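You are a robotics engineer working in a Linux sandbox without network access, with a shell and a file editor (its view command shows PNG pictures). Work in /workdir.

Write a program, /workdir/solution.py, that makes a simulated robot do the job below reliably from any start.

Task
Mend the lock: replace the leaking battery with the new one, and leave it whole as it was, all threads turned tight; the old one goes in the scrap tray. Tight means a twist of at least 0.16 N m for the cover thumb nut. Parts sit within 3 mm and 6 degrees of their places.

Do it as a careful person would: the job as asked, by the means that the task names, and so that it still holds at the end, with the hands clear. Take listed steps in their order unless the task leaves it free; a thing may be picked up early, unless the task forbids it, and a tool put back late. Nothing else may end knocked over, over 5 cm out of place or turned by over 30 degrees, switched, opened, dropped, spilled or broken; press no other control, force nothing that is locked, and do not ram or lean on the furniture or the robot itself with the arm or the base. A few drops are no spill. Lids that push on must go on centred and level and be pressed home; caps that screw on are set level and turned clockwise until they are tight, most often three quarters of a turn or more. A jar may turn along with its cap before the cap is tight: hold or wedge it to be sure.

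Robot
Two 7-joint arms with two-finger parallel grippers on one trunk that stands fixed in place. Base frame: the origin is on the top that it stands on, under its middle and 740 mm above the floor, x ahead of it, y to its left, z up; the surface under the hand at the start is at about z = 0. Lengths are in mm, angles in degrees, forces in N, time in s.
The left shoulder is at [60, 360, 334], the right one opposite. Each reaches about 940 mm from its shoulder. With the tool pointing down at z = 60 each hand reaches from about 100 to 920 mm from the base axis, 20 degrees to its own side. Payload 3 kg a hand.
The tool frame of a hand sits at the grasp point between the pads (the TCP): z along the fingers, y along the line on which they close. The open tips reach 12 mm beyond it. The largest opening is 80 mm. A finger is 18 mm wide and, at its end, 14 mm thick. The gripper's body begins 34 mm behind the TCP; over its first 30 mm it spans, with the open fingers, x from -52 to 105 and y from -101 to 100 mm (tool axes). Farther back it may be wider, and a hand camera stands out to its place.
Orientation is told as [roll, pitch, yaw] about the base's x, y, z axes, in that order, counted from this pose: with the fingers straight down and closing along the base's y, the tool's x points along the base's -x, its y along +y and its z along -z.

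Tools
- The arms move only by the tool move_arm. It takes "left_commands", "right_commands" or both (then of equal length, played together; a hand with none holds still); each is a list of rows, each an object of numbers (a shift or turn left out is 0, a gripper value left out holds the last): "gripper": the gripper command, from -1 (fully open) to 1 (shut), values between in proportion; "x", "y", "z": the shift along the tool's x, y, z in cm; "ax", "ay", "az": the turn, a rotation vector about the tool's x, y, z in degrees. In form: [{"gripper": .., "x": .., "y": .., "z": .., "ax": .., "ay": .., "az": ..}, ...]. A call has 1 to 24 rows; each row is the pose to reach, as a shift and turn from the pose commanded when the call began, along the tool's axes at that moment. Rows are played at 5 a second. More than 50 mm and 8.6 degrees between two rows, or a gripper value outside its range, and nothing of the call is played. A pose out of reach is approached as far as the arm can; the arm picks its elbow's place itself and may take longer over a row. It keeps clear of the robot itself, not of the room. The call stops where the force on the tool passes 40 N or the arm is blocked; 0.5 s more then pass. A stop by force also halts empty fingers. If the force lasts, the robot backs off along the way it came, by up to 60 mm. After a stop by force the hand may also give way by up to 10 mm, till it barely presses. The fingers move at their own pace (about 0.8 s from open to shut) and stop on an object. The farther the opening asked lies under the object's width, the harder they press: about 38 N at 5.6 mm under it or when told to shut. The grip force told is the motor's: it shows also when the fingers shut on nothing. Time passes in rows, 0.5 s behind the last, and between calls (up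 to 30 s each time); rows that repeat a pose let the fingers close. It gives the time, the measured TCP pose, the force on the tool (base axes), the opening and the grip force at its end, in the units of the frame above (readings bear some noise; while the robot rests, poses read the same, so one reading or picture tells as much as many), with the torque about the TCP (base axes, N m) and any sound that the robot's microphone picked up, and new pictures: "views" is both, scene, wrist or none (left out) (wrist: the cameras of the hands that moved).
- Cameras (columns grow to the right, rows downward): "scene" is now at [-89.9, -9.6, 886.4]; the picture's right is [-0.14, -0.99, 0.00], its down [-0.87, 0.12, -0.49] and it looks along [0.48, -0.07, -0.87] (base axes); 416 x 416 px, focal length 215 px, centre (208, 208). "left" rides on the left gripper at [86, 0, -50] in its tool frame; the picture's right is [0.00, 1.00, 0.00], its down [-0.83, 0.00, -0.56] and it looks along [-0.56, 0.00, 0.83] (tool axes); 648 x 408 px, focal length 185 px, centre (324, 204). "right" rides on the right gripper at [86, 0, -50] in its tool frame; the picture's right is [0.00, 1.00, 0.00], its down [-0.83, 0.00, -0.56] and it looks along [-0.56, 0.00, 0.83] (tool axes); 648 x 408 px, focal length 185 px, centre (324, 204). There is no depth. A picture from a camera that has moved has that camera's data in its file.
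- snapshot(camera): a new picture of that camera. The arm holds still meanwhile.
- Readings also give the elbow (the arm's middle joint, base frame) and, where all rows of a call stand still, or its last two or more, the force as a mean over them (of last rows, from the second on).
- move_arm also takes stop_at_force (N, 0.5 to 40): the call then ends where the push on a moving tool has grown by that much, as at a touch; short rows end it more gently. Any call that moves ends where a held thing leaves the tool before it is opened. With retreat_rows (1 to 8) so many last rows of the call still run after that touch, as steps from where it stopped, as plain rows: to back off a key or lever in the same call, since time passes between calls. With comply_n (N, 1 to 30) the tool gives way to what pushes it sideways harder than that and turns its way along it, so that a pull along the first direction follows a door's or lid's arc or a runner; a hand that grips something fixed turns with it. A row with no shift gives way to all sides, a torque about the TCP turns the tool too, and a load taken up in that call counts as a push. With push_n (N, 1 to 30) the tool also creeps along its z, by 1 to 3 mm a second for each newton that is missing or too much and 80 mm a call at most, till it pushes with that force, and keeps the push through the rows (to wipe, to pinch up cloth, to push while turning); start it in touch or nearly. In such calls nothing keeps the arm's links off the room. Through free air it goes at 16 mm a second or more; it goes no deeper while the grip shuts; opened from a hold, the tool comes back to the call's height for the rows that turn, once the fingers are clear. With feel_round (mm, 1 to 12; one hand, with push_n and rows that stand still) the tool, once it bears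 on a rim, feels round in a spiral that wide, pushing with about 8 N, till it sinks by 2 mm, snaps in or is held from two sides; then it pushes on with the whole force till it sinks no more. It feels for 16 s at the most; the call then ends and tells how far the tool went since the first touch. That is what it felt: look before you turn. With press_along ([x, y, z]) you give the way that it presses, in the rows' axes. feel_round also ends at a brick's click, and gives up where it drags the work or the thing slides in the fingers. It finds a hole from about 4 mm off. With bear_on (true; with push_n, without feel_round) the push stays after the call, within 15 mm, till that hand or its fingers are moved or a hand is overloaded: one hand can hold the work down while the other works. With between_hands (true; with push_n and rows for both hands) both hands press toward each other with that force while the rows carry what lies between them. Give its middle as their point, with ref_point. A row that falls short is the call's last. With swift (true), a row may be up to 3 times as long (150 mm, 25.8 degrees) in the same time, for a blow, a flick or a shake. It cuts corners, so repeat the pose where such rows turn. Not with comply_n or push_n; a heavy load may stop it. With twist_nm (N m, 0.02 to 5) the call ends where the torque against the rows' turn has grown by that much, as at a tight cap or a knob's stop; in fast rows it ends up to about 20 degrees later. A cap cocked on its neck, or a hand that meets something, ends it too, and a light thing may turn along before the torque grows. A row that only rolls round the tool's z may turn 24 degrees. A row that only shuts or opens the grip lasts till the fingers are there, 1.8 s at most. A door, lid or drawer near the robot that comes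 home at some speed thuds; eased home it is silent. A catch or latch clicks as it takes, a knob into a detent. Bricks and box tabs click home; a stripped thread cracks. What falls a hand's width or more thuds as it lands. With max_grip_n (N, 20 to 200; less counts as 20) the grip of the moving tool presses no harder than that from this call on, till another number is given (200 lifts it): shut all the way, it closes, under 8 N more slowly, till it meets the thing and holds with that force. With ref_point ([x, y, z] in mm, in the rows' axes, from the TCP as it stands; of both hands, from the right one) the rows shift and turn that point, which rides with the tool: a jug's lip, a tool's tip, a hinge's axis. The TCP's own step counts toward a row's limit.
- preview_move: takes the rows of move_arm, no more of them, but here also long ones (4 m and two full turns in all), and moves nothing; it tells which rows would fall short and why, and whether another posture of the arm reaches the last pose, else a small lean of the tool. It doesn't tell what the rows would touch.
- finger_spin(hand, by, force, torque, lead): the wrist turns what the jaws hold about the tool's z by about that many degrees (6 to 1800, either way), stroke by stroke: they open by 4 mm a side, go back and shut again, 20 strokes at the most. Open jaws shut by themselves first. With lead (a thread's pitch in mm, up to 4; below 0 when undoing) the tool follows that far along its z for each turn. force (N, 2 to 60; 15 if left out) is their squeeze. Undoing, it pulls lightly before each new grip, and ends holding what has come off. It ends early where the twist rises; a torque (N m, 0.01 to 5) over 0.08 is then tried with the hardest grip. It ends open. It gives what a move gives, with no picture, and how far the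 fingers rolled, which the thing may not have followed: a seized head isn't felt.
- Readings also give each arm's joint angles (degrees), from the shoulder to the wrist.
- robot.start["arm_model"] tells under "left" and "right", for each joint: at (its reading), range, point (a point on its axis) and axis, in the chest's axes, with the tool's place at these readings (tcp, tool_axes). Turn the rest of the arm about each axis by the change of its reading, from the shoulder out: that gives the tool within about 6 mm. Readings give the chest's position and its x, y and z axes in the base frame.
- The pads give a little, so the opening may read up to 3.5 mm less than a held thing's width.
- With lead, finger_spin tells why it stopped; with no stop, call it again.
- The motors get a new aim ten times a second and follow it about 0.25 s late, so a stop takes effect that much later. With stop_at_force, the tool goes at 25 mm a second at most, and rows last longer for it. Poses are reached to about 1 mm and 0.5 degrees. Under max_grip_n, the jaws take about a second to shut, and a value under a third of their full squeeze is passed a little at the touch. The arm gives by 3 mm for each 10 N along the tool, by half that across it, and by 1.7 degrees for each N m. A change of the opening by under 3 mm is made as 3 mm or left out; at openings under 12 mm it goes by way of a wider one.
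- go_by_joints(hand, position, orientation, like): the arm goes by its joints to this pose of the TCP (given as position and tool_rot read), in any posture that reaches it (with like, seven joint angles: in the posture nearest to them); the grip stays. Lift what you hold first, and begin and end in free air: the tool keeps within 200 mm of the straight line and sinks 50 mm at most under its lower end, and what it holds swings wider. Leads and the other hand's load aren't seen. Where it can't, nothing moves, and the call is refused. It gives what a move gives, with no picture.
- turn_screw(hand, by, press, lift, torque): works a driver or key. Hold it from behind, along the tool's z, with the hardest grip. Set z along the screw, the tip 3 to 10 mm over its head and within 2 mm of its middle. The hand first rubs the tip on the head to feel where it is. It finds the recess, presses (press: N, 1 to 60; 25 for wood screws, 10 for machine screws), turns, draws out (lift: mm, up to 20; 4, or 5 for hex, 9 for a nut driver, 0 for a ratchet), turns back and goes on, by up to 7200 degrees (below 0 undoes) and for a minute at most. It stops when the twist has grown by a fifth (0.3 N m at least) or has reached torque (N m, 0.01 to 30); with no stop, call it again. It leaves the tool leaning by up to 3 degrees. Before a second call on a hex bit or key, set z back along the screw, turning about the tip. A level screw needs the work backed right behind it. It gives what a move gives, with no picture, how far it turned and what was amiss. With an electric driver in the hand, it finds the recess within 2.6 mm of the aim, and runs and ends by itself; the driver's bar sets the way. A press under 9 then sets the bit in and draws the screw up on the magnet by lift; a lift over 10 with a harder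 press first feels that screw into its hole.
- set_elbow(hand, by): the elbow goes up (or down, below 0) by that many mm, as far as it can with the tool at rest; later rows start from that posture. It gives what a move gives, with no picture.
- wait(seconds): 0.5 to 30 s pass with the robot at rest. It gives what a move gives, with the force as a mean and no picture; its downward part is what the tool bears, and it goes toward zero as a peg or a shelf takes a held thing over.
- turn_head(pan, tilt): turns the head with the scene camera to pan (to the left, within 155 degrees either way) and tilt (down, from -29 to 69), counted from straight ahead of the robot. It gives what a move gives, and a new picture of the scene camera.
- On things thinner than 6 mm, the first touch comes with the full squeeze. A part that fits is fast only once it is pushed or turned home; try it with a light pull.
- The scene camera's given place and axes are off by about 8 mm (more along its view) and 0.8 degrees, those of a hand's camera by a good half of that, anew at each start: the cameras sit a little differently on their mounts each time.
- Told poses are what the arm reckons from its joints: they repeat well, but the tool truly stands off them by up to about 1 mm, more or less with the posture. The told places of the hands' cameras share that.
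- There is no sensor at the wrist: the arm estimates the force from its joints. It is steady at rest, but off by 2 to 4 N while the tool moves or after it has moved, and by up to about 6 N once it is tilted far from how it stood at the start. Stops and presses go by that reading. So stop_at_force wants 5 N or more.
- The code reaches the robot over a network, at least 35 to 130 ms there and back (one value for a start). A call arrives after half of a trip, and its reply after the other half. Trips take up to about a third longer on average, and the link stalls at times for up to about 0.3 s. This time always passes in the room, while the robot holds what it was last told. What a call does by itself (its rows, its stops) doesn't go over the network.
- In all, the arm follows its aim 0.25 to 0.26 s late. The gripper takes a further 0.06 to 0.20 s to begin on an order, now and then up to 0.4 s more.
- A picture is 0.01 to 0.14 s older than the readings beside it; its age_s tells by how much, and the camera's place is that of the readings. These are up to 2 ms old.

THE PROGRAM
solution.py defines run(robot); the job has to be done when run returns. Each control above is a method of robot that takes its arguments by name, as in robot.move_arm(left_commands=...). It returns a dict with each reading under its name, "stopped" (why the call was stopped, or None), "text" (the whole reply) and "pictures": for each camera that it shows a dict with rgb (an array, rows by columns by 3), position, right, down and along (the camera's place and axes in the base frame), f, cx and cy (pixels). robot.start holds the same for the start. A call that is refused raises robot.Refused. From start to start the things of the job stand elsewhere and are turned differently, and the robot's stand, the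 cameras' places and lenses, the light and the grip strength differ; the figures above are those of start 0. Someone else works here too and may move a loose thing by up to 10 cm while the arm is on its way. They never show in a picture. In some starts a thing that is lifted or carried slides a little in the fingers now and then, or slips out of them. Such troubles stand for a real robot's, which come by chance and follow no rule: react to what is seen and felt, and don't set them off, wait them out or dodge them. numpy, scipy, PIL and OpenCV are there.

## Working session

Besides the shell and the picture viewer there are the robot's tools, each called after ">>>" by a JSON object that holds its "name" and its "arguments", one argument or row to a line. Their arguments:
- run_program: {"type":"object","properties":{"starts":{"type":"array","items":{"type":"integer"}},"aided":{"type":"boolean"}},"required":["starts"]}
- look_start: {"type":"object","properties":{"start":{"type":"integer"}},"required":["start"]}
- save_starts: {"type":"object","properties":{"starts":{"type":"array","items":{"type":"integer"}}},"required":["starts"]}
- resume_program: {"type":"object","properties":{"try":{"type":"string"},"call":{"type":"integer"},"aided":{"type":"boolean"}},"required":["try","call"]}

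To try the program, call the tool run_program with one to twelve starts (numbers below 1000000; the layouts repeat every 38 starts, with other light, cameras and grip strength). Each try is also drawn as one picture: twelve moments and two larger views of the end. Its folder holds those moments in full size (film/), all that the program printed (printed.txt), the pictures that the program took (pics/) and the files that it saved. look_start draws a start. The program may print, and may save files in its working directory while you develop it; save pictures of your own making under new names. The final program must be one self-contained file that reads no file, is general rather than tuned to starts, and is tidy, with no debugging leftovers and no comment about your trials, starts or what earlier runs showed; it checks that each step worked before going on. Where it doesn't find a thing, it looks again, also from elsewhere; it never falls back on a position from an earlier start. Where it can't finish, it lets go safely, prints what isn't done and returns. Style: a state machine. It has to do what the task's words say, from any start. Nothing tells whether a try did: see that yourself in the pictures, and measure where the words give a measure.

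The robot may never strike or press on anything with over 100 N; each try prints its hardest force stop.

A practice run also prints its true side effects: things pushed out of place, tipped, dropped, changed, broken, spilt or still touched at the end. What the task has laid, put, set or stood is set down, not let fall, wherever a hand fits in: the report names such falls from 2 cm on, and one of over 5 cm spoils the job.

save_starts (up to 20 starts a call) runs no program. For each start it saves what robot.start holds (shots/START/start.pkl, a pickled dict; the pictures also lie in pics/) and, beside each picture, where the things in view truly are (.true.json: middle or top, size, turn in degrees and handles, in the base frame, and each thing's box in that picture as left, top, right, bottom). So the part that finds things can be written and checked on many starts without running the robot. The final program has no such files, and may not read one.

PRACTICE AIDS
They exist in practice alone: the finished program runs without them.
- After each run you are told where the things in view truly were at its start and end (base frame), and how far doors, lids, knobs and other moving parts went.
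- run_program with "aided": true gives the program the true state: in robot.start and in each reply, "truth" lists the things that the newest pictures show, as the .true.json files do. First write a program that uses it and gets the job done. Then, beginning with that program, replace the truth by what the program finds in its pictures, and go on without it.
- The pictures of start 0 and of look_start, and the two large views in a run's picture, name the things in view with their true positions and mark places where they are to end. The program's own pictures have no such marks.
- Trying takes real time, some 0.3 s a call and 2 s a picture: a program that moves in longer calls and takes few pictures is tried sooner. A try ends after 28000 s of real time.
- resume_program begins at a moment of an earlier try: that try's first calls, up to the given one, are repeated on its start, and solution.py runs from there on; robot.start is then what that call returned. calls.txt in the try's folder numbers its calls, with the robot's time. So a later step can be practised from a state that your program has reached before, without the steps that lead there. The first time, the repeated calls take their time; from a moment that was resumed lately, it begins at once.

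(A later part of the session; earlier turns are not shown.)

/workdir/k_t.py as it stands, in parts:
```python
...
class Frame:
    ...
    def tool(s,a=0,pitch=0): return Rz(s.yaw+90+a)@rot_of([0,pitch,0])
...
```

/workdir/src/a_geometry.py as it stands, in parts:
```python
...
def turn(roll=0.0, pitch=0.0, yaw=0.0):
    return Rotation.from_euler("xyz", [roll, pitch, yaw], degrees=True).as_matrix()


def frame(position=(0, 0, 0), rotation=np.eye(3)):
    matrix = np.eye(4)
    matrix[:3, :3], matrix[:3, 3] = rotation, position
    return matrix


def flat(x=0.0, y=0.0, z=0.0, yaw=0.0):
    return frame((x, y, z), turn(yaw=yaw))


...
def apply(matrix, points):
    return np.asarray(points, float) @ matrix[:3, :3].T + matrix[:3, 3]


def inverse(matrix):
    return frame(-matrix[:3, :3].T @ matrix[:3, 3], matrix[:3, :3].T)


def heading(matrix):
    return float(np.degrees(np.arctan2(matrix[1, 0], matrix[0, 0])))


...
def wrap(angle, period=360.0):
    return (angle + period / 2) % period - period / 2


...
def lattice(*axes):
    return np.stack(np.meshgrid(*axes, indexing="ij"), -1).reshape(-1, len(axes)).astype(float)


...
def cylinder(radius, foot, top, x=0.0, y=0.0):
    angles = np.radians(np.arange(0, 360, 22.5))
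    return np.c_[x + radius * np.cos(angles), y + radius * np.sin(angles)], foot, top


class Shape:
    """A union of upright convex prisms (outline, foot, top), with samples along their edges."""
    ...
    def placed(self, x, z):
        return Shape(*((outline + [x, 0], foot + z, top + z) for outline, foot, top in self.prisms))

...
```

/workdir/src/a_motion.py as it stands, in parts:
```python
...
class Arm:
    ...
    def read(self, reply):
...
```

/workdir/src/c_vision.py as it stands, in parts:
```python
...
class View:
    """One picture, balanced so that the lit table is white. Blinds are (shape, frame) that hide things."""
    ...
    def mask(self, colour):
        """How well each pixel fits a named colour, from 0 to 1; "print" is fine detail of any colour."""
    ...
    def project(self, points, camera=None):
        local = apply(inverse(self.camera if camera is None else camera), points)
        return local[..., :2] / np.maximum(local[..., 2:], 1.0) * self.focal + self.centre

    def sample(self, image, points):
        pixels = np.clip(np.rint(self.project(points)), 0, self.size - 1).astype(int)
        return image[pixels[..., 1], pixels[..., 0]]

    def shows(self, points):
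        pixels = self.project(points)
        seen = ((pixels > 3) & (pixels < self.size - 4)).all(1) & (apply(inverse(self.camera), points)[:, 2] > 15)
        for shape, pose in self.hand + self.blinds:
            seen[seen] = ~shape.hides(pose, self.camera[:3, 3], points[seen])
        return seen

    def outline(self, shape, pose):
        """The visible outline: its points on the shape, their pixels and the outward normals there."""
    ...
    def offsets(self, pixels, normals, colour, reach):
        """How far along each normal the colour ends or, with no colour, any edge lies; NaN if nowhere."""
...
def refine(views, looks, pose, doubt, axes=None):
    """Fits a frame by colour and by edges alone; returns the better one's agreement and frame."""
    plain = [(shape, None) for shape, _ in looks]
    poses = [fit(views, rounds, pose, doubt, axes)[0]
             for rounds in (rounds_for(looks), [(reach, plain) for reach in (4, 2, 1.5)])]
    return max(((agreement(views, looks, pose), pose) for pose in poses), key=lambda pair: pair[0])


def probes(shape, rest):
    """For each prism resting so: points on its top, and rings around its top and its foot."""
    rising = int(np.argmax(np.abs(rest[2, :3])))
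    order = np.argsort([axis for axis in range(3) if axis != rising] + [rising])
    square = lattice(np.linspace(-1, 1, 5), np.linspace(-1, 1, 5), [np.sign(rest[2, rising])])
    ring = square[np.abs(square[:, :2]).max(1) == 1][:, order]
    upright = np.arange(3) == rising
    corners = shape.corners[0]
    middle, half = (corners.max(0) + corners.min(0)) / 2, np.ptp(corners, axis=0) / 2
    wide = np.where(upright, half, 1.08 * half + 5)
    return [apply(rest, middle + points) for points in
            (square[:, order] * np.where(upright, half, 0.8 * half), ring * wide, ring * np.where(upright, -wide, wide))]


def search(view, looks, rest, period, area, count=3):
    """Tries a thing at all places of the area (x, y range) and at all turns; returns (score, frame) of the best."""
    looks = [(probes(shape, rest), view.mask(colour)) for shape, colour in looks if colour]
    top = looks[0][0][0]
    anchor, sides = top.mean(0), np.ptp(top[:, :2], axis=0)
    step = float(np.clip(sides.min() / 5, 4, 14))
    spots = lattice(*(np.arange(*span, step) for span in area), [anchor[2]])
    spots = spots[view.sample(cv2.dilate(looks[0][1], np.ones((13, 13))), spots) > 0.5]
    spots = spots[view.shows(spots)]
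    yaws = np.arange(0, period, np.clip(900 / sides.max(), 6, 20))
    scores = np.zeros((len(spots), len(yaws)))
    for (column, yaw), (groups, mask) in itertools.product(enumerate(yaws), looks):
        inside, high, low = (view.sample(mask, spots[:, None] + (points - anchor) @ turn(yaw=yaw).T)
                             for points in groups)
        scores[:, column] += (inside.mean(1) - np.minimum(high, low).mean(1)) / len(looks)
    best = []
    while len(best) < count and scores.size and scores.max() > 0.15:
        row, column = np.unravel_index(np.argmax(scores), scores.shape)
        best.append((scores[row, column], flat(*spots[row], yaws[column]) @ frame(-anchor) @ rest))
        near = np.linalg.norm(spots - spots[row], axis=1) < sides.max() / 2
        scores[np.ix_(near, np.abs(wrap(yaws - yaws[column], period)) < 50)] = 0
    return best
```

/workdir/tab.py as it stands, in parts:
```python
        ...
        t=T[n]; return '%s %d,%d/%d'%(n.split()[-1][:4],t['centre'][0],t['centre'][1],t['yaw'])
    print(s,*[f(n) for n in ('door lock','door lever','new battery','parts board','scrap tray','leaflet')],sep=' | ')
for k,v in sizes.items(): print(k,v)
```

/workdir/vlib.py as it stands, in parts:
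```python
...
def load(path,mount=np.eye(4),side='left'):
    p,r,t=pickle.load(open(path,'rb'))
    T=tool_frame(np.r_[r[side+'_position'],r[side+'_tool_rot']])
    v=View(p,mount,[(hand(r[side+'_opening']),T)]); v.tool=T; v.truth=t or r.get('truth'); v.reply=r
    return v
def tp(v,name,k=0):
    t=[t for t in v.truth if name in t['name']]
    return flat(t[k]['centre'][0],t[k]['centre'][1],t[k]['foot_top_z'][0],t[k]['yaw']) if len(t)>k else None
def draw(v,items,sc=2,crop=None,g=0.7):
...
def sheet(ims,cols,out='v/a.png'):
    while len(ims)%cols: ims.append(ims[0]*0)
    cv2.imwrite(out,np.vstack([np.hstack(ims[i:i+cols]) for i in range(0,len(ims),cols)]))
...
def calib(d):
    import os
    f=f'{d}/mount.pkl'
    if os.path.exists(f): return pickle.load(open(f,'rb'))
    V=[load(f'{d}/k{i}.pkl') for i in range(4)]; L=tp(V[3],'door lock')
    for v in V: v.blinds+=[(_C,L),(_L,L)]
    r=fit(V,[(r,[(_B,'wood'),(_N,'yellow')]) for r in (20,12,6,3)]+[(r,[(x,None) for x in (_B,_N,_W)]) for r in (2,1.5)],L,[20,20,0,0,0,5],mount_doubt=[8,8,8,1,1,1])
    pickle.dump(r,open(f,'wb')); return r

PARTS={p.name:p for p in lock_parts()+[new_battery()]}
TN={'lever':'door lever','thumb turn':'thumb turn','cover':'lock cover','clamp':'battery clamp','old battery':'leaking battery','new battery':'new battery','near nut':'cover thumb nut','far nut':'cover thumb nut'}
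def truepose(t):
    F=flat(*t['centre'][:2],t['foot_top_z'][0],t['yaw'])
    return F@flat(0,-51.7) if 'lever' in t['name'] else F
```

```bash
cd /workdir; python3 - <<'E'
s=open('src/c_vision.py').read()
i=s.index('def search(')
s=s[:i]+'''def search(views, looks, rests, area, yaws, count=3):
    """Tries a thing at all places of the area (x and y range) and at all yaws; returns the best (score, frame)."""
    looks, best = [look for look in looks if look[1]], []
    for rest in rests:
        top = probes(looks[0][0], rest)[0]
        anchor, sides = top.mean(0), np.ptp(top[:, :2], axis=0)
        spots = lattice(*(np.arange(*span, np.clip(sides.min() / 5, 4, 14)) for span in area), [anchor[2]])
        seen = np.array([view.shows(spots) for view in views])
        near = np.array([view.sample(cv2.dilate(view.mask(looks[0][1]), np.ones((9, 9))), spots) for view in views])
        turns = np.arange(*yaws, np.clip(900 / sides.max(), 6, 20))
        rows, columns = lattice(np.flatnonzero((seen & (near > 0.5)).any(0)), range(len(turns))).astype(int).T
        rotations, scores = np.array([turn(yaw=yaw).T for yaw in turns]), np.zeros(len(rows))
        for shape, colour in looks:
            groups = [spots[rows, None] + ((points - anchor) @ rotations)[columns] for points in probes(shape, rest)]
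            for view, share in zip(views, seen / (seen.sum(0) + 0.3 * (len(views) - seen.sum(0)))):
                inside, high, low = (view.sample(view.mask(colour), points) for points in groups)
                scores += share[rows] * (inside.mean(1) - np.minimum(high, low).mean(1)) / len(looks)
            kept = np.argsort(-scores)[:1500]
            rows, columns, scores = rows[kept], columns[kept], scores[kept]
        for _ in range(count):
            if not len(scores) or scores[0] < 0.15:
                break
            spot, yaw = spots[rows[0]], turns[columns[0]]
            best.append((scores[0], flat(*spot, yaw) @ frame(-anchor) @ rest))
            kept = (np.linalg.norm(spots[rows] - spot, axis=1) > sides.max() / 2) | \\
                   (np.abs(wrap(turns[columns] - yaw, yaws[1] - yaws[0])) > 50)
            rows, columns, scores = rows[kept], columns[kept], scores[kept]
    return sorted(best, key=lambda pair: -pair[0])
'''
open('src/c_vision.py','w').write(s)
E
cat > t.py <<'E'
exec(open('vlib.py').read())
import json
AREA=((60,720),(-640,500))
P=PARTS
LOOKS=[(BLOCK,'wood'),(WINDOW.placed(0,37),'black')]+[(P[n].shape.placed(P[n].seat[0,3],P[n].seat[2,3]),P[n].looks[0][1]) for n in ('far nut','near nut','thumb turn','lever')]
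ims=[]
for s in (2,6,7,9,13,14,16,17,20,24,26,36):
    p,r,T=pickle.load(open(f'runs/012_start{s}/scene0.pkl','rb')); v=View(p); v.truth=T
    t=time.time(); line=[]; items=[]
    for name,looks,rest,yaws,area in (('door lock',LOOKS,np.eye(4),(-180,180),AREA),('leaflet',[(PAGE,'print')],PAGE_REST,(-130,-50),((400,720),(-450,300))),('scrap tray',[(TRAY,'red')],np.eye(4),(0,180),AREA),('new battery',P['new battery'].looks,flat(z=8),(0,180),AREA)):
        b=search([v],looks,[rest],area,yaws); tt=tp(v,name)
        if not b: line.append(name[-4:]+' none'); continue
        F=b[0][1]@inverse(rest); items.append((looks[0][0],b[0][1]))
        if name=='door lock': v.blinds=[(Shape(box(310,130,0,75),box(30,130,70,116,26,52)),F)]
        if name=='leaflet': v.blinds+=[(LEAFLET,F)]
        line.append('%s %s %s'%(name[-4:],[round(x[0],2) for x in b[:2]],(np.round((F-tt)[:2,3]).astype(int).tolist(),round(wrap(heading(F)-heading(tt),180))) if tt is not None else '?'))
    print(s,' | '.join(line).replace('np.float64',''),'%.1f'%(time.time()-t))
    v.blinds=[]; ims.append(draw(v,items,1.6)[100:420,150:550])
sheet(ims,4)
E
python3 t.py
```

```text
2 lock [(0.35), (0.18)] ([-10, 18], -4) | flet [(0.89), (0.85)] ([-65, -73], -21) | tray [(0.98), (0.68)] ([-12, 13], -1) | tery [(0.77), (0.49)] ([-9, 20], -7) 1.5
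6 lock [(0.49), (0.19)] ([-5, 6], -3) | flet [(0.99), (0.93)] ? | tray [(1.0), (0.67)] ([2, -6], -3) | tery [(0.98), (0.46)] ([-3, 14], 6) 1.5
7 lock [(0.49), (0.23)] ([-14, 0], -1) | flet [(1.0), (0.95)] ? | tray [(1.0), (0.68)] ([-17, -9], 4) | tery [(0.61), (0.4)] ([14, -5], -3) 1.2
9 lock [(0.49), (0.27)] ([-2, -21], 1) | flet [(1.0), (0.92)] ? | tray [(1.0), (0.67)] ([-7, -18], 0) | tery [(0.43), (0.32)] ([-4, -12], 4) 1.7
13 lock [(0.44), (0.18)] ([8, 4], 2) | flet [(1.0)] ? | tray [(0.99), (0.68)] ([6, 7], -2) | tery [(0.89), (0.45)] ([8, -3], 4) 1.3
14 lock [(0.67), (0.33)] ([-1, -4], -1) | flet [(0.98), (0.97)] ([-7, 295], -1) | tray [(1.0), (0.68)] ([1, 9], -5) | tery [(0.98), (0.47)] ([-9, 0], 8) 1.3
16 lock [(0.36), (0.2)] ([-10, -16], -3) | flet [(1.0), (1.0)] ([-70, -19], 9) | tray [(0.97), (0.7)] ([-8, -23], -2) | tery [(0.4), (0.4)] ([17, 7], -39) 1.6
17 lock [(0.31), (0.15)] ([-34, -6], -3) | flet [(1.0), (0.93)] ([-81, -22], -7) | tray [(1.0), (0.66)] ([-27, -15], -2) | tery [(0.9), (0.44)] ([-32, -2], -5) 1.1
20 lock [(0.67), (0.34)] ([-6, 16], 1) | flet [(1.0), (1.0)] ? | tray [(1.0), (0.68)] ([-9, 12], -4) | tery [(0.96), (0.46)] ([-9, 19], 2) 1.6
24 lock [(0.32), (0.17)] ([-9, -9], 9) | flet [(1.0), (0.98)] ? | tray [(1.0), (0.68)] ([9, -9], -2) | tery [(1.0), (0.51)] ([13, -11], -3) 1.7
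26 lock [(0.57), (0.29)] ([21, -2], -3) | flet [(1.0), (0.95)] ([-7, -52], 1) | tray [(1.0), (0.68)] ([35, -6], 0) | tery [(1.0), (0.48)] ([23, -11], 1) 1.8
36 lock [(0.65), (0.27)] ([-3, -7], 1) | flet [(0.97), (0.85)] ([-39, 8], -4) | tray [(1.0), (0.68)] ([2, -6], -2) | tery [(0.19), (0.17)] ([-1, -43], 43) 1.5
```

```bash
cd /workdir; python3 - <<'E'
s=open('src/c_vision.py').read()
i=s.index('def probes('); j=s.index('def search(')
s=s[:i]+'''def probes(shape, rest):
    """For a shape's first prism resting so: points on its top, and rings around its top and its foot."""
    square = lattice(np.linspace(-1, 1, 5), np.linspace(-1, 1, 5), [1])
    ring = square[np.abs(square[:, :2]).max(1) == 1]
    corners = shape.corners[0]
    middle, half = (corners.max(0) + corners.min(0)) / 2, np.ptp(corners, axis=0) / 2
    wide = half * [1.08, 1.08, 1] + [5, 5, 0]
    return [apply(rest, middle + points) for points in
            (square * half * [0.8, 0.8, 1], ring * wide, ring * wide * [1, 1, -1])]


'''+s[j:]
open('src/c_vision.py','w').write(s)
E
sed -i "s/tt=tp(v,name)/tt=tp(v,name) if name!='leaflet' else LF(s)/; 2a def LF(s):\n    l=[t for c in ('scene','left','right') for t in json.load(open(f'shots/{s}/pics/000_{c}.true.json'))['things'] if t['name']=='leaflet'][0]; return flat(*l['centre'][:2],0,l['yaw'])" t.py; python3 t.py | cut -d'|' -f1,2
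```

```text
2 lock [(0.35), (0.18)] ([-10, 18], -4) | flet [(0.75), (0.37)] ([-15, -11], 3) 
6 lock [(0.49), (0.19)] ([-5, 6], -3) | flet [(0.84), (0.47)] ([-6, -4], -1) 
7 lock [(0.49), (0.23)] ([-14, 0], -1) | flet [(0.88), (0.48)] ([-25, -16], 6) 
9 lock [(0.49), (0.27)] ([-2, -21], 1) | flet [(0.75), (0.44)] ([-13, -10], 3) 
13 lock [(0.44), (0.18)] ([8, 4], 2) | flet [(0.73), (0.42)] ([9, -3], -5) 
14 lock [(0.67), (0.33)] ([-1, -4], -1) | flet [(0.72), (0.49)] ([1, -52], -1) 
16 lock [(0.36), (0.2)] ([-10, -16], -3) | flet [(0.81), (0.45)] ([-28, -45], 3) 
17 lock [(0.31), (0.15)] ([-34, -6], -3) | flet [(0.83), (0.44)] ([-32, -13], -1) 
20 lock [(0.67), (0.34)] ([-6, 16], 1) | flet [(0.64), (0.62)] ([-14, -31], -3) 
24 lock [(0.32), (0.17)] ([-9, -9], 9) | flet [(0.84), (0.42)] ([12, -9], -7) 
26 lock [(0.57), (0.29)] ([21, -2], -3) | flet [(0.82), (0.44)] ([19, -18], -5) 
36 lock [(0.65), (0.27)] ([-3, -7], 1) | flet [(0.6), (0.36)] ([9, 17], -4) 
```

View /workdir/v/a.png

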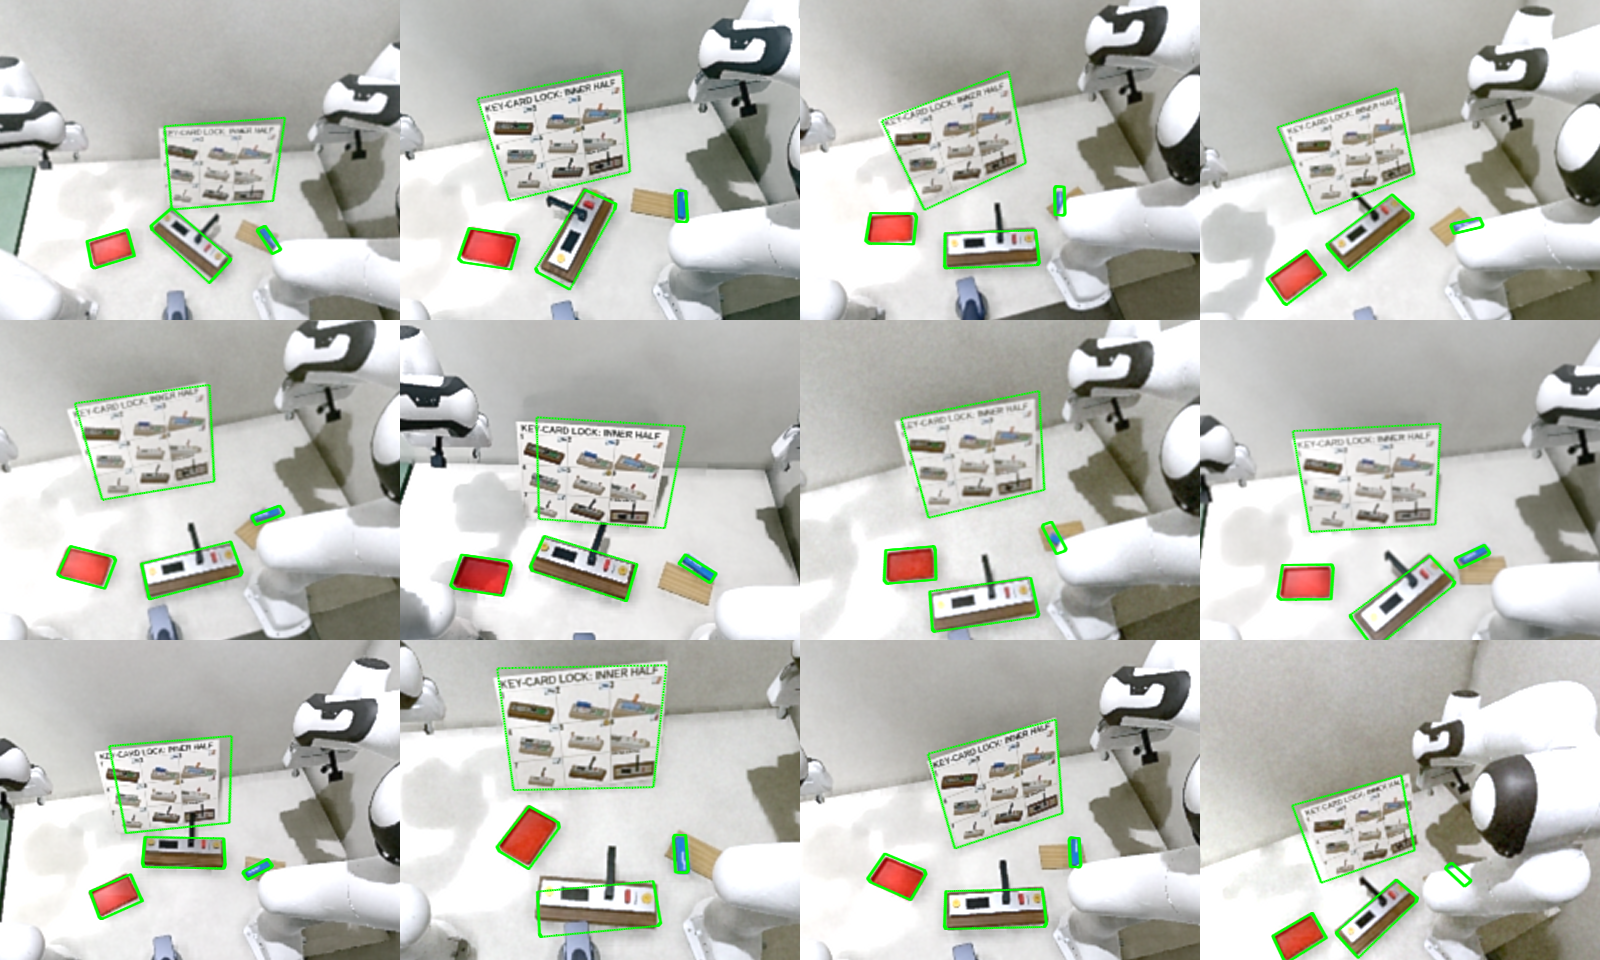

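```bash
cd /workdir; cat > t.py <<'E'
exec(open('vlib.py').read())
P=PARTS
S=(2,6,7,9,13,14,16,17,20,24,26,36)
def seated(L,names): return [(P[n].shape,L@P[n].seat) for n in names]
def e3(F,T): d=inverse(T)@F; return '%5.1f %5.1f %5.1f'%(d[0,3],d[1,3],heading(d))
ALL=['lever','thumb turn','far nut','near nut','cover']
for s in S:
    d=f'runs/012_start{s}'; L,M=calib(d); line=[]
    t0=time.time()
    V=[load(f'{d}/k{i}.pkl') for i in range(4)]
    LOOKS=[(BLOCK,'wood'),(WINDOW.placed(0,37),'black')]+[(P[n].shape.placed(P[n].seat[0,3],P[n].seat[2,3]),P[n].looks[0][1]) for n in ('far nut','near nut','thumb turn','lever')]
    b=search(V,LOOKS,[np.eye(4)],[(L[0,3]-120,L[0,3]+120),(L[1,3]-120,L[1,3]+120)],(-180,180))
    line.append('%.2f/%.2f %s %.1fs'%(b[0][0],b[1][0] if len(b)>1 else 0,e3(b[0][1],L),time.time()-t0))
    for f,names in (('a0',ALL),('b0',ALL[1:]),('e3',ALL[2:])):
        try: v=load(f'{d}/{f}.pkl',M)
        except FileNotFoundError: continue
        v.blinds=seated(L,names)
        sc,F=refine([v],[(BLOCK,'wood')],L@flat(2,-2,0,1),[5,5,0,0,0,2])
        line.append('%s %.2f %s'%(f,sc,e3(F,L)))
    print('%2d'%s,' | '.join(line))
L,M=calib('runs/011_start0'); print(np.round(L[:2,3],1),heading(L))
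for d,fs in (('013_start0','cl0 cl5 ob0 ob4 e0 e2 co2 co3'),('014_start0','cl0 b0 co2 co3 n02 n04 n12 n14')):
    for f in fs.split():
        v=load(f'runs/{d}/{f}.pkl',M); v.blinds=[(WORKS,L)]+(seated(L,['cover']) if f[0]=='n' or f=='co3' else [])
        if f=='co2': v.blinds.append((P['cover'].shape,v.tool@inverse(P['cover'].grip)))
        sc,F=refine([v],[(BLOCK,'wood')],L@flat(2,-2,0,1),[5,5,0,0,0,2]); print(d,f,np.round(apply(inverse(L),v.tool[:3,3])),'%.2f'%sc,e3(F,L))
E
python3 t.py
```

```text
 2 0.44/0.24   1.5   9.9   2.5 0.6s | a0 0.96  -0.1  -0.1  -0.1 | b0 0.96  -0.1   0.1  -0.1 | e3 0.87   0.2  -0.2  -0.0
 6 0.33/0.24  -8.0  19.3  -8.8 0.5s | a0 0.99   0.5   0.0   0.0 | b0 1.00   0.4  -0.2  -0.0
 7 0.30/0.25  -9.7  18.5  -7.0 0.5s | a0 0.71   0.6   0.8   0.4 | b0 0.74   0.5   1.3   0.6 | e3 0.69  -0.3   0.3  -0.3
 9 0.28/0.20   2.5  20.7 -11.5 0.6s | a0 0.77   0.4  -0.1   0.0 | b0 0.78   0.0  -0.3  -0.0 | e3 0.69  -0.1  -0.2   0.1
13 0.30/0.25  -6.7  19.8  -9.9 0.5s | a0 0.82  -0.2  -0.2  -0.0 | b0 0.82  -0.2  -0.1   0.1 | e3 0.80  -0.1  -0.5   0.1
14 0.29/0.22   1.7  21.5 -12.8 0.5s | a0 0.95   0.0   0.0  -0.0 | b0 0.96   0.2   0.1  -0.0 | e3 0.91   0.1  -0.0  -0.1
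16 0.32/0.23  -8.9  18.9  -9.4 0.5s | a0 0.85  -0.2  -0.1  -0.0 | b0 0.79  -0.2  -0.0  -0.0 | e3 0.90  -0.6  -0.2  -0.1
17 0.29/0.24  -6.0  27.6 -14.7 0.5s | a0 0.87  -0.3  -0.2   0.0 | b0 0.82   0.1  -0.2  -0.1 | e3 0.89   0.3  -0.8  -0.1
20 0.27/0.22   0.0  34.9 -16.8 0.5s | a0 0.87  -0.1  -0.1  -0.1 | b0 0.97  -0.5   0.0  -0.1 | e3 0.95  -0.2  -0.1  -0.1
24 0.31/0.25  -9.1  18.8  -8.9 0.6s | a0 0.86   0.1  -0.2   0.0 | b0 0.88  -0.1  -0.4  -0.0 | e3 0.82  -0.2  -0.3  -0.0
26 0.33/0.24  -9.0  18.8  -9.2 0.5s | a0 0.70   0.4   1.3   0.4 | b0 0.70  -0.1   0.2  -0.0 | e3 0.72  -0.4   0.1  -0.0
36 0.28/0.20  -0.2  20.9 -10.1 0.6s | a0 0.92   0.3   0.3   0.1 | b0 0.83   0.2   0.7   0.0 | e3 0.83   0.1   0.4   0.0
[ 356.2 -110.2] -102.66253183328837
013_start0 cl0 [-23.  -1. 150.] 0.97  -0.0  -0.2  -0.1
013_start0 cl5 [-22.  -0.  83.] 1.00   2.0  -0.3  -0.2
013_start0 ob0 [-48.  -0. 129.] 0.94  -0.2  -0.2  -0.2
013_start0 ob4 [-48.   0.  75.] 1.00  -0.2  -0.1  -0.2
013_start0 e0 [-30.  -0. 130.] 0.97  -0.4  -0.2  -0.1
013_start0 e2 [-29.  -0. 149.] 0.99  -0.1  -0.6  -0.1
013_start0 co2 [ -1.  -1. 135.] 0.00   2.0  -2.0   1.0
013_start0 co3 [ -1.  -2. 149.] 0.91  -0.1  -0.1  -0.1
014_start0 cl0 [-22.  -1.  68.] 0.91   2.0  -0.0  -0.0
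014_start0 b0 [-48.  -1.  58.] 1.00  -0.0  -0.1  -0.1
014_start0 co2 [ -1.  -1. 145.] 0.00   2.0  -2.0   1.0
014_start0 co3 [ -1.  -2. 150.] 0.93   0.1  -0.3  -0.1
014_start0 n02 [-116.   -0.  105.] 0.96   1.1   0.1  -0.1
014_start0 n04 [-117.   -4.  150.] 0.87   0.7  -1.6   0.7
014_start0 n12 [116.  -0. 105.] 1.00  -0.2  -2.0   0.5
014_start0 n14 [115.  -1. 150.] 0.77  -0.7  -1.9   0.4
```

```bash
cd /workdir; cat > t.py <<'E'
exec(open('vlib.py').read())
P=PARTS
ims=[]
def seated(L,names): return [(P[n].shape,L@P[n].seat) for n in names]
ALL=['lever','thumb turn','far nut','near nut','cover']
for s,f in ((7,'b0'),(26,'a0')):
    d=f'runs/012_start{s}'; L,M=calib(d); v=load(f'{d}/{f}.pkl',M); v.blinds=seated(L,ALL)
    sc,F=refine([v],[(BLOCK,'wood')],L,[5,5,0,0,0,2]); ims.append(draw(v,[(BLOCK,F)],1.5,crop=(800,330),g=0.5))
L,M=calib('runs/011_start0')
for f in ('e2','ob0'):
    v=load(f'runs/013_start0/{f}.pkl',M); ims.append(draw(v,[(BLOCK,L),(Shape(box(264,50,36,41)),L)],1.5,crop=(800,330),g=0.5))
sheet(ims,2)
E
python3 t.py
```

```text
(no output)
```

View /workdir/v/a.png

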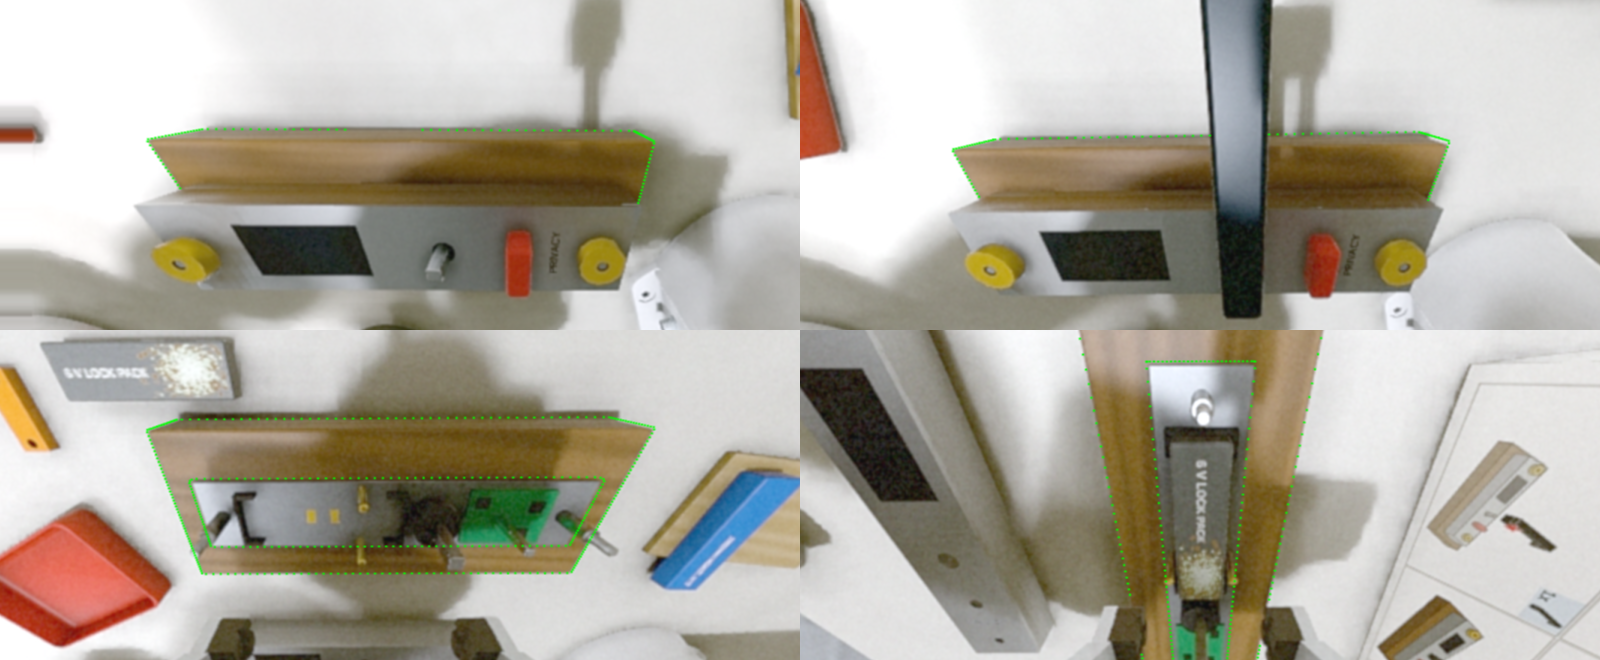

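```bash
cd /workdir; cat > t.py <<'E'
exec(open('vlib.py').read())
P=PARTS
L,M=calib('runs/011_start0')
V=[load(f'runs/013_start0/{f}.pkl',M) for f in ('e0','e1','e2','e3','ob0','cl0')]
TOP=Shape(box(299.5,109.5,36,36))
L2,_=fit(V,[(r,[(TOP,None)]) for r in (2,1.5,1.5)],L,[2,2,0,0,0,1]); print(np.round((inverse(L)@L2)[:3,3],2),heading(inverse(L)@L2))
for z in (37,38,39,40):
    sh=Shape(box(262,48,z,z)); out=[]
    for v in V:
        l,p,n=v.outline(sh,L2); o=v.offsets(p,n,None,3); sc=np.linalg.norm(apply(L2,l)-v.camera[:3,3],axis=1)/185
        out.append(' '.join('%5.1f'%np.nanmedian((o*sc)[m]) if m.sum()>3 else '    -' for m in (l[:,0]>130.9,l[:,0]<-130.9,l[:,1]>23.9,l[:,1]<-23.9)))
    print(z,' |'.join(out))
E
python3 t.py 2>/dev/null
```

```text
[-0.23 -0.25  0.  ] -0.17074716865252557
37   3.2  -0.9   1.2   0.6 |  3.3   1.9   2.1  -0.5 |  3.6   1.2  -0.7   2.3 |  3.9   0.9  -1.1   2.1 |  3.4  -1.6   1.3   0.6 |  3.2  -1.4   1.2   0.7
38   2.1  -1.1   1.1   0.4 |  2.2   1.2   1.7  -0.4 |  2.6   0.6  -0.2   1.7 |  2.6   0.4  -0.8   1.6 |  2.3  -1.6   1.2   0.5 |  2.4  -1.5   1.1   0.7
39   1.0  -1.2   1.0   0.3 |  1.3   0.6   1.2  -0.1 |  1.5  -0.0   0.1   1.1 |  1.5  -0.2  -0.6   1.1 |  1.1  -1.5   1.1   0.4 |  1.6  -1.8   0.9   0.6
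40   0.0  -1.3   0.8   0.1 |  0.0  -0.1   0.8   0.1 |  0.3  -0.7   0.6   0.6 |  0.3  -0.9  -0.3   0.7 |  0.3  -1.6   1.0   0.2 |  0.7  -1.9   0.8   0.5
```

```bash
cd /workdir; sed -i 's/np.argsort(-scores)\[:1500\]/np.argsort(-scores)[:6000]/' src/c_vision.py; cat > t.py <<'E'
exec(open('vlib.py').read())
P=PARTS
S=(2,6,7,9,13,14,16,17,20,24,26,36)
def seated(L,names): return [(P[n].shape,L@P[n].seat) for n in names]
def e3(F,T,per=360): d=inverse(T)@F; return '%4.1f %4.1f %4.1f'%(d[0,3],d[1,3],wrap(heading(d),per))
ALL=['lever','thumb turn','far nut','near nut','cover']
TOP=Shape(box(299.5,109.5,36,36))
pl=lambda n:(P[n].shape.placed(P[n].seat[0,3],P[n].seat[2,3]),P[n].looks[0][1])
for s in S:
    d=f'runs/012_start{s}'; L,M=calib(d); line=[]
    t0=time.time()
    V=[load(f'{d}/k{i}.pkl') for i in range(4)]
    LOOKS=[(BLOCK,'wood'),pl('near nut'),pl('far nut'),(WINDOW.placed(0,37),'black'),pl('thumb turn'),pl('lever')]
    b=search(V,LOOKS,[np.eye(4)],[(L[0,3]-120,L[0,3]+120),(L[1,3]-120,L[1,3]+120)],(-180,180))
    line.append('%.2f/%.2f %s %.1fs'%(b[0][0],b[1][0] if len(b)>1 else 0,e3(b[0][1],L),time.time()-t0))
    for f,names in (('a0',ALL),('b0',ALL[1:]),('e3',ALL[2:])):
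        try: v=load(f'{d}/{f}.pkl',M)
        except FileNotFoundError: continue
        v.blinds=seated(L,[n for n in names if 'nut' not in n])
        sc,F=refine([v],[(BLOCK,'wood'),(TOP,None),pl('near nut'),pl('far nut')],L@flat(2,-2,0,1),[5,5,0,0,0,2])
        line.append('%s %.2f %s'%(f,sc,e3(F,L)))
    print('%2d'%s,' | '.join(line))
print('parts on table: agreement, error; at wrong place')
for s in S:
    d=f'runs/012_start{s}'; L,M=calib(d); line=[]
    for f,n in (('c0','thumb turn'),('d0','lever'),('e0','thumb turn'),('f0','lever'),('e4','thumb turn'),('f4','lever')):
        try: v=load(f'{d}/{f}.pkl',M)
        except FileNotFoundError: continue
        t=[t for t in v.truth if t['name']==TN[n]]
        if not t or t[0]['tilt']>5: line.append('-'); continue
        T=truepose(t[0])
        sc,F=refine([v],P[n].looks,T@flat(2,-2,0,3),[5,5,0,0,0,5]); sc2,_=refine([v],P[n].looks,T@flat(40,0,0,3),[5,5,0,0,0,5])
        line.append('%s %.2f %s (%.2f)'%(f,sc,e3(F,T),sc2))
    print('%2d'%s,'|'.join(line))
E
python3 t.py
```

```text
 2 0.44/0.24  1.5  9.9  2.5 0.9s | a0 0.86 -0.0 -0.1 -0.1 | b0 0.83  0.0  0.2 -0.1 | e3 0.63  0.2 -0.2 -0.0
 6 0.33/0.24 -8.0 19.3 -8.8 0.9s | a0 0.84  0.6 -0.1 -0.0 | b0 0.83  0.5 -0.2 -0.1
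 7 0.33/0.25 -1.7 -22.7 11.0 0.8s | a0 0.75  0.3  0.2  0.1 | b0 0.74  0.2  0.1  0.0 | e3 0.74 -0.1  0.2  0.0
 9 0.28/0.20  2.5 20.7 -11.5 0.9s | a0 0.79  0.4 -0.0  0.0 | b0 0.74  0.1 -0.3 -0.0 | e3 0.67 -0.2  0.0 -0.0
13 0.30/0.25 -6.7 19.8 -9.9 0.8s | a0 0.82 -0.1  0.0  0.0 | b0 0.79 -0.1 -0.0  0.1 | e3 0.77 -0.2 -0.2 -0.0
14 0.29/0.23  1.7 21.5 -12.8 0.9s | a0 0.79  0.1  0.1 -0.0 | b0 0.78  0.3  0.2 -0.0 | e3 0.75  0.1  0.1 -0.1
16 0.32/0.23 -8.9 18.9 -9.4 0.9s | a0 0.86 -0.1  0.3  0.1 | b0 0.77 -0.1  0.3  0.0 | e3 0.80 -0.4 -0.0 -0.0
17 0.29/0.24 -6.0 27.6 -14.7 0.9s | a0 0.82 -0.2 -0.1  0.1 | b0 0.76  0.2 -0.2 -0.1 | e3 0.68  0.3 -0.7 -0.1
20 0.27/0.22  0.0 34.9 -16.8 0.9s | a0 0.78 -0.0 -0.0 -0.1 | b0 0.83 -0.4  0.1 -0.1 | e3 0.82 -0.2  0.1 -0.1
24 0.31/0.25 -9.1 18.8 -8.9 0.9s | a0 0.82  0.2  0.0  0.1 | b0 0.85  0.0 -0.1  0.1 | e3 0.77 -0.1  0.2  0.1
26 0.33/0.24 -9.0 18.8 -9.2 0.9s | a0 0.73  0.2  0.6  0.1 | b0 0.73 -0.0  0.4  0.0 | e3 0.69 -0.3  0.5  0.1
36 0.46/0.23 -4.1  7.4  1.9 1.0s | a0 0.87  0.3  0.3  0.1 | b0 0.73  0.2  0.7 -0.0 | e3 0.77  0.0  0.6 -0.0
parts on table: agreement, error; at wrong place
 2 c0 0.89  1.0 -2.1  0.2 (0.00)|d0 0.85  0.2 -0.5 -0.3 (0.12)|e0 0.89  0.3 -2.0  0.1 (0.00)|f0 0.83  0.9 -0.8  0.0 (0.13)|e4 0.84  0.4  0.6  0.3 (0.23)|-
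 6 d0 0.86  0.5  1.7 -0.7 (0.10)|f0 0.87  0.6  2.3 -0.3 (0.07)|-
 7 c0 0.89 -0.4 -1.1  0.3 (0.08)|d0 0.81 -0.5 -0.3  0.1 (0.04)|e0 0.88 -0.6 -0.5 -1.1 (0.34)|f0 0.85 -0.2  0.1 -0.3 (0.11)|e4 0.86  0.4 -1.9 -0.2 (0.23)|f4 0.65  0.2 -0.5  0.0 (0.11)
 9 c0 0.88  0.0 -1.3  1.5 (0.00)|d0 0.76  0.4 -0.6  0.1 (0.09)|e0 0.92 -0.3 -0.6 -0.0 (0.02)|f0 0.72 -0.7  0.3  0.1 (0.09)|e4 0.84 -0.1 -0.8  0.9 (0.27)|f4 0.68 -0.5  0.8 -0.4 (0.18)
13 c0 0.88  0.6 -0.2  0.6 (0.05)|d0 0.76  0.5  0.3  0.4 (0.09)|e0 0.88  0.9  0.1  0.3 (0.00)|e4 0.88  0.6 -0.9  0.0 (0.28)
14 c0 0.91  0.8 -0.1 -1.2 (0.00)|d0 0.86 -0.7  0.4 -0.6 (0.08)|e0 0.88  0.6  0.1 -0.1 (0.00)|f0 0.85 -0.4  0.2 -0.7 (0.06)|e4 0.88  0.8 -1.0  0.3 (0.20)|f4 0.63  0.4  0.9  0.3 (0.12)
16 c0 0.91 -0.7 -1.2  0.4 (0.12)|d0 0.87 -0.4  0.1 -0.3 (0.05)|e0 0.89 -0.2 -0.8  0.3 (0.00)|f0 0.83 -0.6 -0.0 -0.3 (0.06)|e4 0.84 -0.5  1.5  0.0 (0.27)|f4 0.72 -1.0  0.5 -0.0 (0.15)
17 c0 0.89  0.6 -1.9  0.2 (0.00)|d0 0.85 -0.4 -0.2 -0.6 (0.07)|e0 0.91  0.3 -1.7 -0.5 (0.00)|f0 0.84  0.2 -0.2 -0.1 (0.14)|e4 0.78  0.3  1.2  0.2 (0.23)
20 c0 0.91  0.7 -0.3 -0.2 (0.00)|d0 0.84  0.6  1.0 -0.3 (0.06)|e0 0.88  0.1 -0.8  0.1 (0.00)|f0 0.80  0.9  0.8 -0.4 (0.10)|e4 0.84  0.2 -0.9  0.2 (0.36)|f4 0.77  0.2  1.3 -0.4 (0.10)
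24 c0 0.89  0.6 -2.0  1.1 (0.14)|d0 0.79 -0.5 -0.5  0.2 (0.09)|e0 0.94  0.3 -1.4  0.4 (0.00)|f0 0.82 -0.2 -1.2 -0.7 (0.06)|e4 0.86 -0.4 -1.5  0.2 (0.36)|f4 0.70 -0.6  0.5  0.2 (0.16)
26 c0 0.89 -0.3 -2.0  0.1 (0.02)|d0 0.85 -0.5 -0.6 -0.2 (0.13)|e0 0.89 -0.2 -1.6 -1.3 (0.00)|f0 0.81 -0.4 -1.1 -0.1 (0.10)|e4 0.86 -0.1 -1.1  0.8 (0.31)|-
36 c0 0.83 -0.2 -0.9 -1.4 (0.17)|d0 0.81 -0.9  0.1 -0.4 (0.18)|e0 0.78 -0.5 -7.3 -0.4 (0.17)|f0 0.81 -0.1  0.1 -0.4 (0.22)|e4 0.86 -0.7 -2.0 -0.2 (0.27)|f4 0.58 -1.2 -6.6 -0.9 (0.15)
```

```bash
cd /workdir; cat > t.py <<'E'
exec(open('vlib.py').read())
P=PARTS
ims=[]
for s,f,n in ((2,'c0','thumb turn'),(17,'c0','thumb turn'),(24,'e4','thumb turn'),(2,'c1','thumb turn'),(2,'e3','thumb turn'),(2,'d1','lever'),(24,'a3','lever'),(6,'f3','lever')):
    d=f'runs/012_start{s}'; L,M=calib(d); v=load(f'{d}/{f}.pkl',M)
    t=[t for t in v.truth if t['name']==TN[n]][0]; T=truepose(t) if f[1] in '04' else v.tool@inverse(P[n].grip)
    ims.append(draw(v,[(P[n].shape,T)],6 if f[1] in '04' else 4 if n!='lever' else 1.2,crop=(400,400),g=0.5))
sheet(ims,4)
E
python3 t.py
```

```text
(no output)
```

View /workdir/v/a.png

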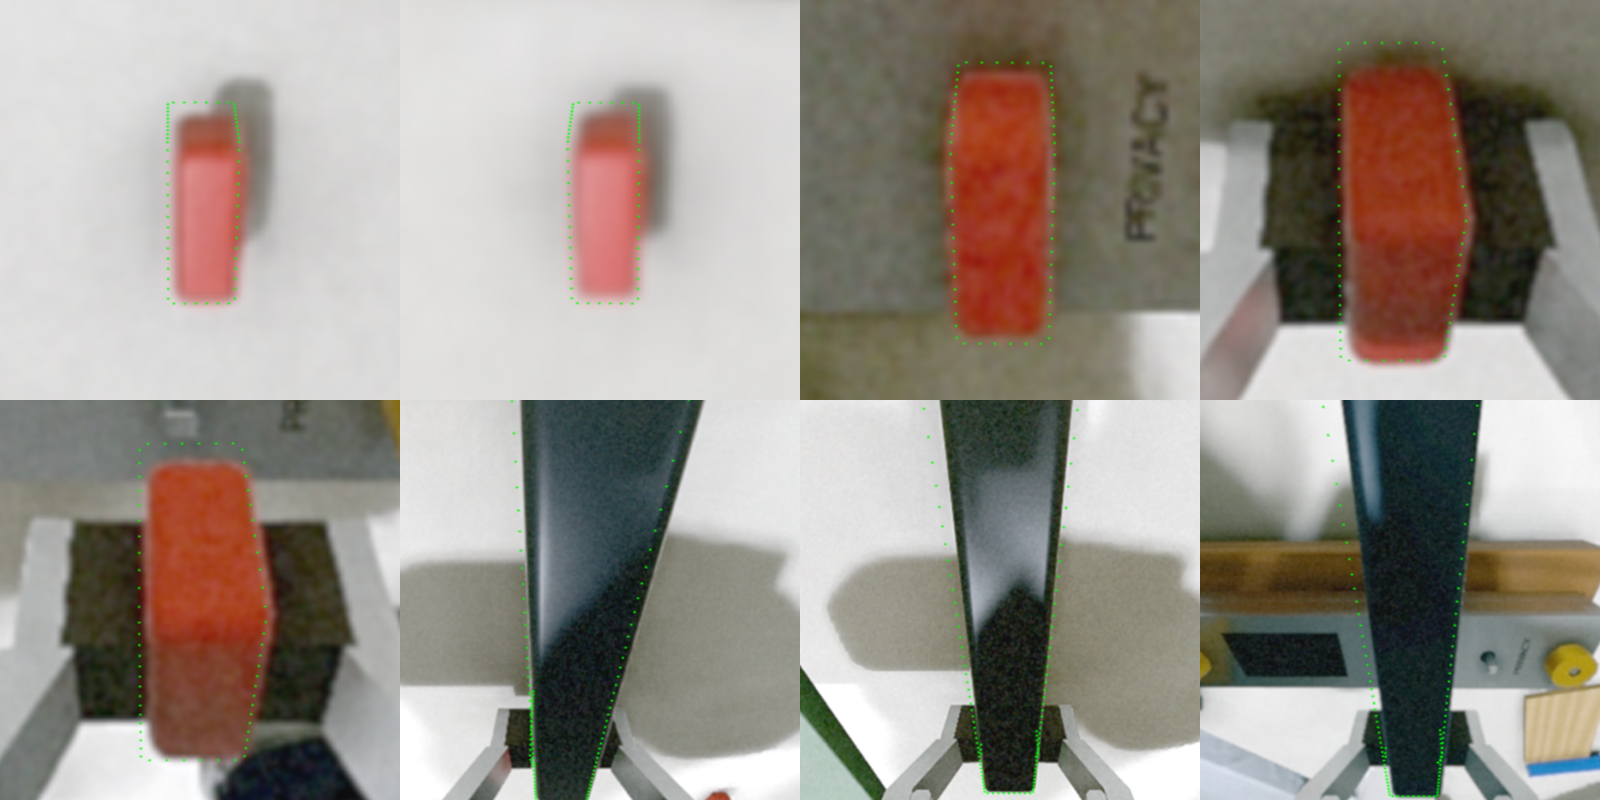

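```bash
cd /workdir; cat > t.py <<'E'
exec(open('vlib.py').read())
from scipy.optimize import minimize
P=PARTS
S=(2,6,7,9,13,14,16,17,20,24,26,36)
def tune(name,data,make,p0):
    p=np.array(p0,float)
    for it,reach in enumerate((6,3,2,2)):
        found=[]
        sh=Shape(*make(p))
        for v,T in data:
            l,px,n=v.outline(sh,T); o=v.offsets(px,n,None,reach); k=np.isfinite(o)
            if not k.any(): continue
            idx=np.argmin(np.linalg.norm(l[k][:,None]-sh.points[None],axis=2),1)
            found.append((v,T,idx,px[k],n[k],o[k]))
        J=[]
        for i in range(len(p)):
            q=p.copy(); q[i]+=1e-3; s2=Shape(*make(q))
            if len(s2.points)!=len(sh.points): q[i]-=2e-3; J.append((sh.points-Shape(*make(q)).points)/1e-3)
            else: J.append((s2.points-sh.points)/1e-3)
        J=np.array(J)
        def res(d):
            pts=sh.points+np.tensordot(d,J,1)
            return np.r_[np.concatenate([(((v.project(apply(T,pts[idx]))-px)*n).sum(1)-o) for v,T,idx,px,n,o in found]),d*0.5]
        r=least_squares(res,np.zeros(len(p)),loss='soft_l1',f_scale=0.7); p+=r.x
    print(name,len(data),np.round(p,1).tolist(),'rms',np.round(np.median(np.abs(r.fun)),2))
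def gather(n,fs,runs):
    out=[]
    for d,m in runs:
        L,M=calib(m)
        for f in fs:
            try: v=load(f'{d}/{f}.pkl',M)
            except FileNotFoundError: continue
            t=[t for t in v.truth if t['name']==TN[n]]
            if not t or t[0]['tilt']>0 or ('36' in d and f in('e0','f4')): continue
            t.sort(key=lambda t:np.linalg.norm(t['centre']-v.tool[:3,3]))
            out.append((v,truepose(t[0])))
    return out
R=[(f'runs/012_start{s}',)*2 for s in S]
tune('turn',gather('thumb turn','b0 b1 c0 c1 e0 e1 e4'.split(),R),lambda p:[box(p[0],p[1],p[2],p[3])],[12.6,31.6,2,22])
tune('lever',gather('lever','a0 a1 d0 d1 f0 f4'.split(),R),lambda p:[box(p[0],p[1],p[2],42,0,p[3]),cylinder(p[4],0,32),box(p[5],8,4,32,0,p[6])],[18,124.5,32,52,11.3,18,110])
R=[('runs/013_start0','runs/011_start0'),('runs/014_start0','runs/011_start0')]
tune('clamp',gather('clamp','cl0 cl1 cl2 cl3 cl4 cl5 cl6 e2 e3'.split(),R),lambda p:[box(p[0],p[1],p[2],p[3])],[18,49.6,0,10])
tune('batt',gather('old battery','ob1 ob2 ob3 ob4 e2 e3 e0'.split(),R),lambda p:[box(p[0],p[1],p[2],p[3])],[104.5,29.6,0,17])
tune('nut',gather('near nut','n00 n01 n02 n04 n10 n11 n12 n14'.split(),R[1:]),lambda p:[cylinder(p[0],p[1],p[2])],[12.4,0,14])
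tune('cover',gather('cover','co0 co1 co2 co3 cl0 ob0'.split(),R),lambda p:[box(p[0],p[1],p[2],p[3])],[270,58.4,0,36])
E
python3 t.py
```

```text
turn 77 [12.6, 29.8, 1.4, 21.5] rms 0.64
lever 65 [18.5, 123.9, 32.0, 52.2, 11.6, 20.5, 107.0] rms 0.82
clamp 13 [17.7, 49.2, 0.8, 10.5] rms 0.46
batt 7 [104.6, 30.1, 1.3, 15.8] rms 0.62
nut 8 [12.0, 4.0, 14.9] rms 0.32
cover 11 [269.8, 58.3, 0.7, 36.0] rms 0.38
```

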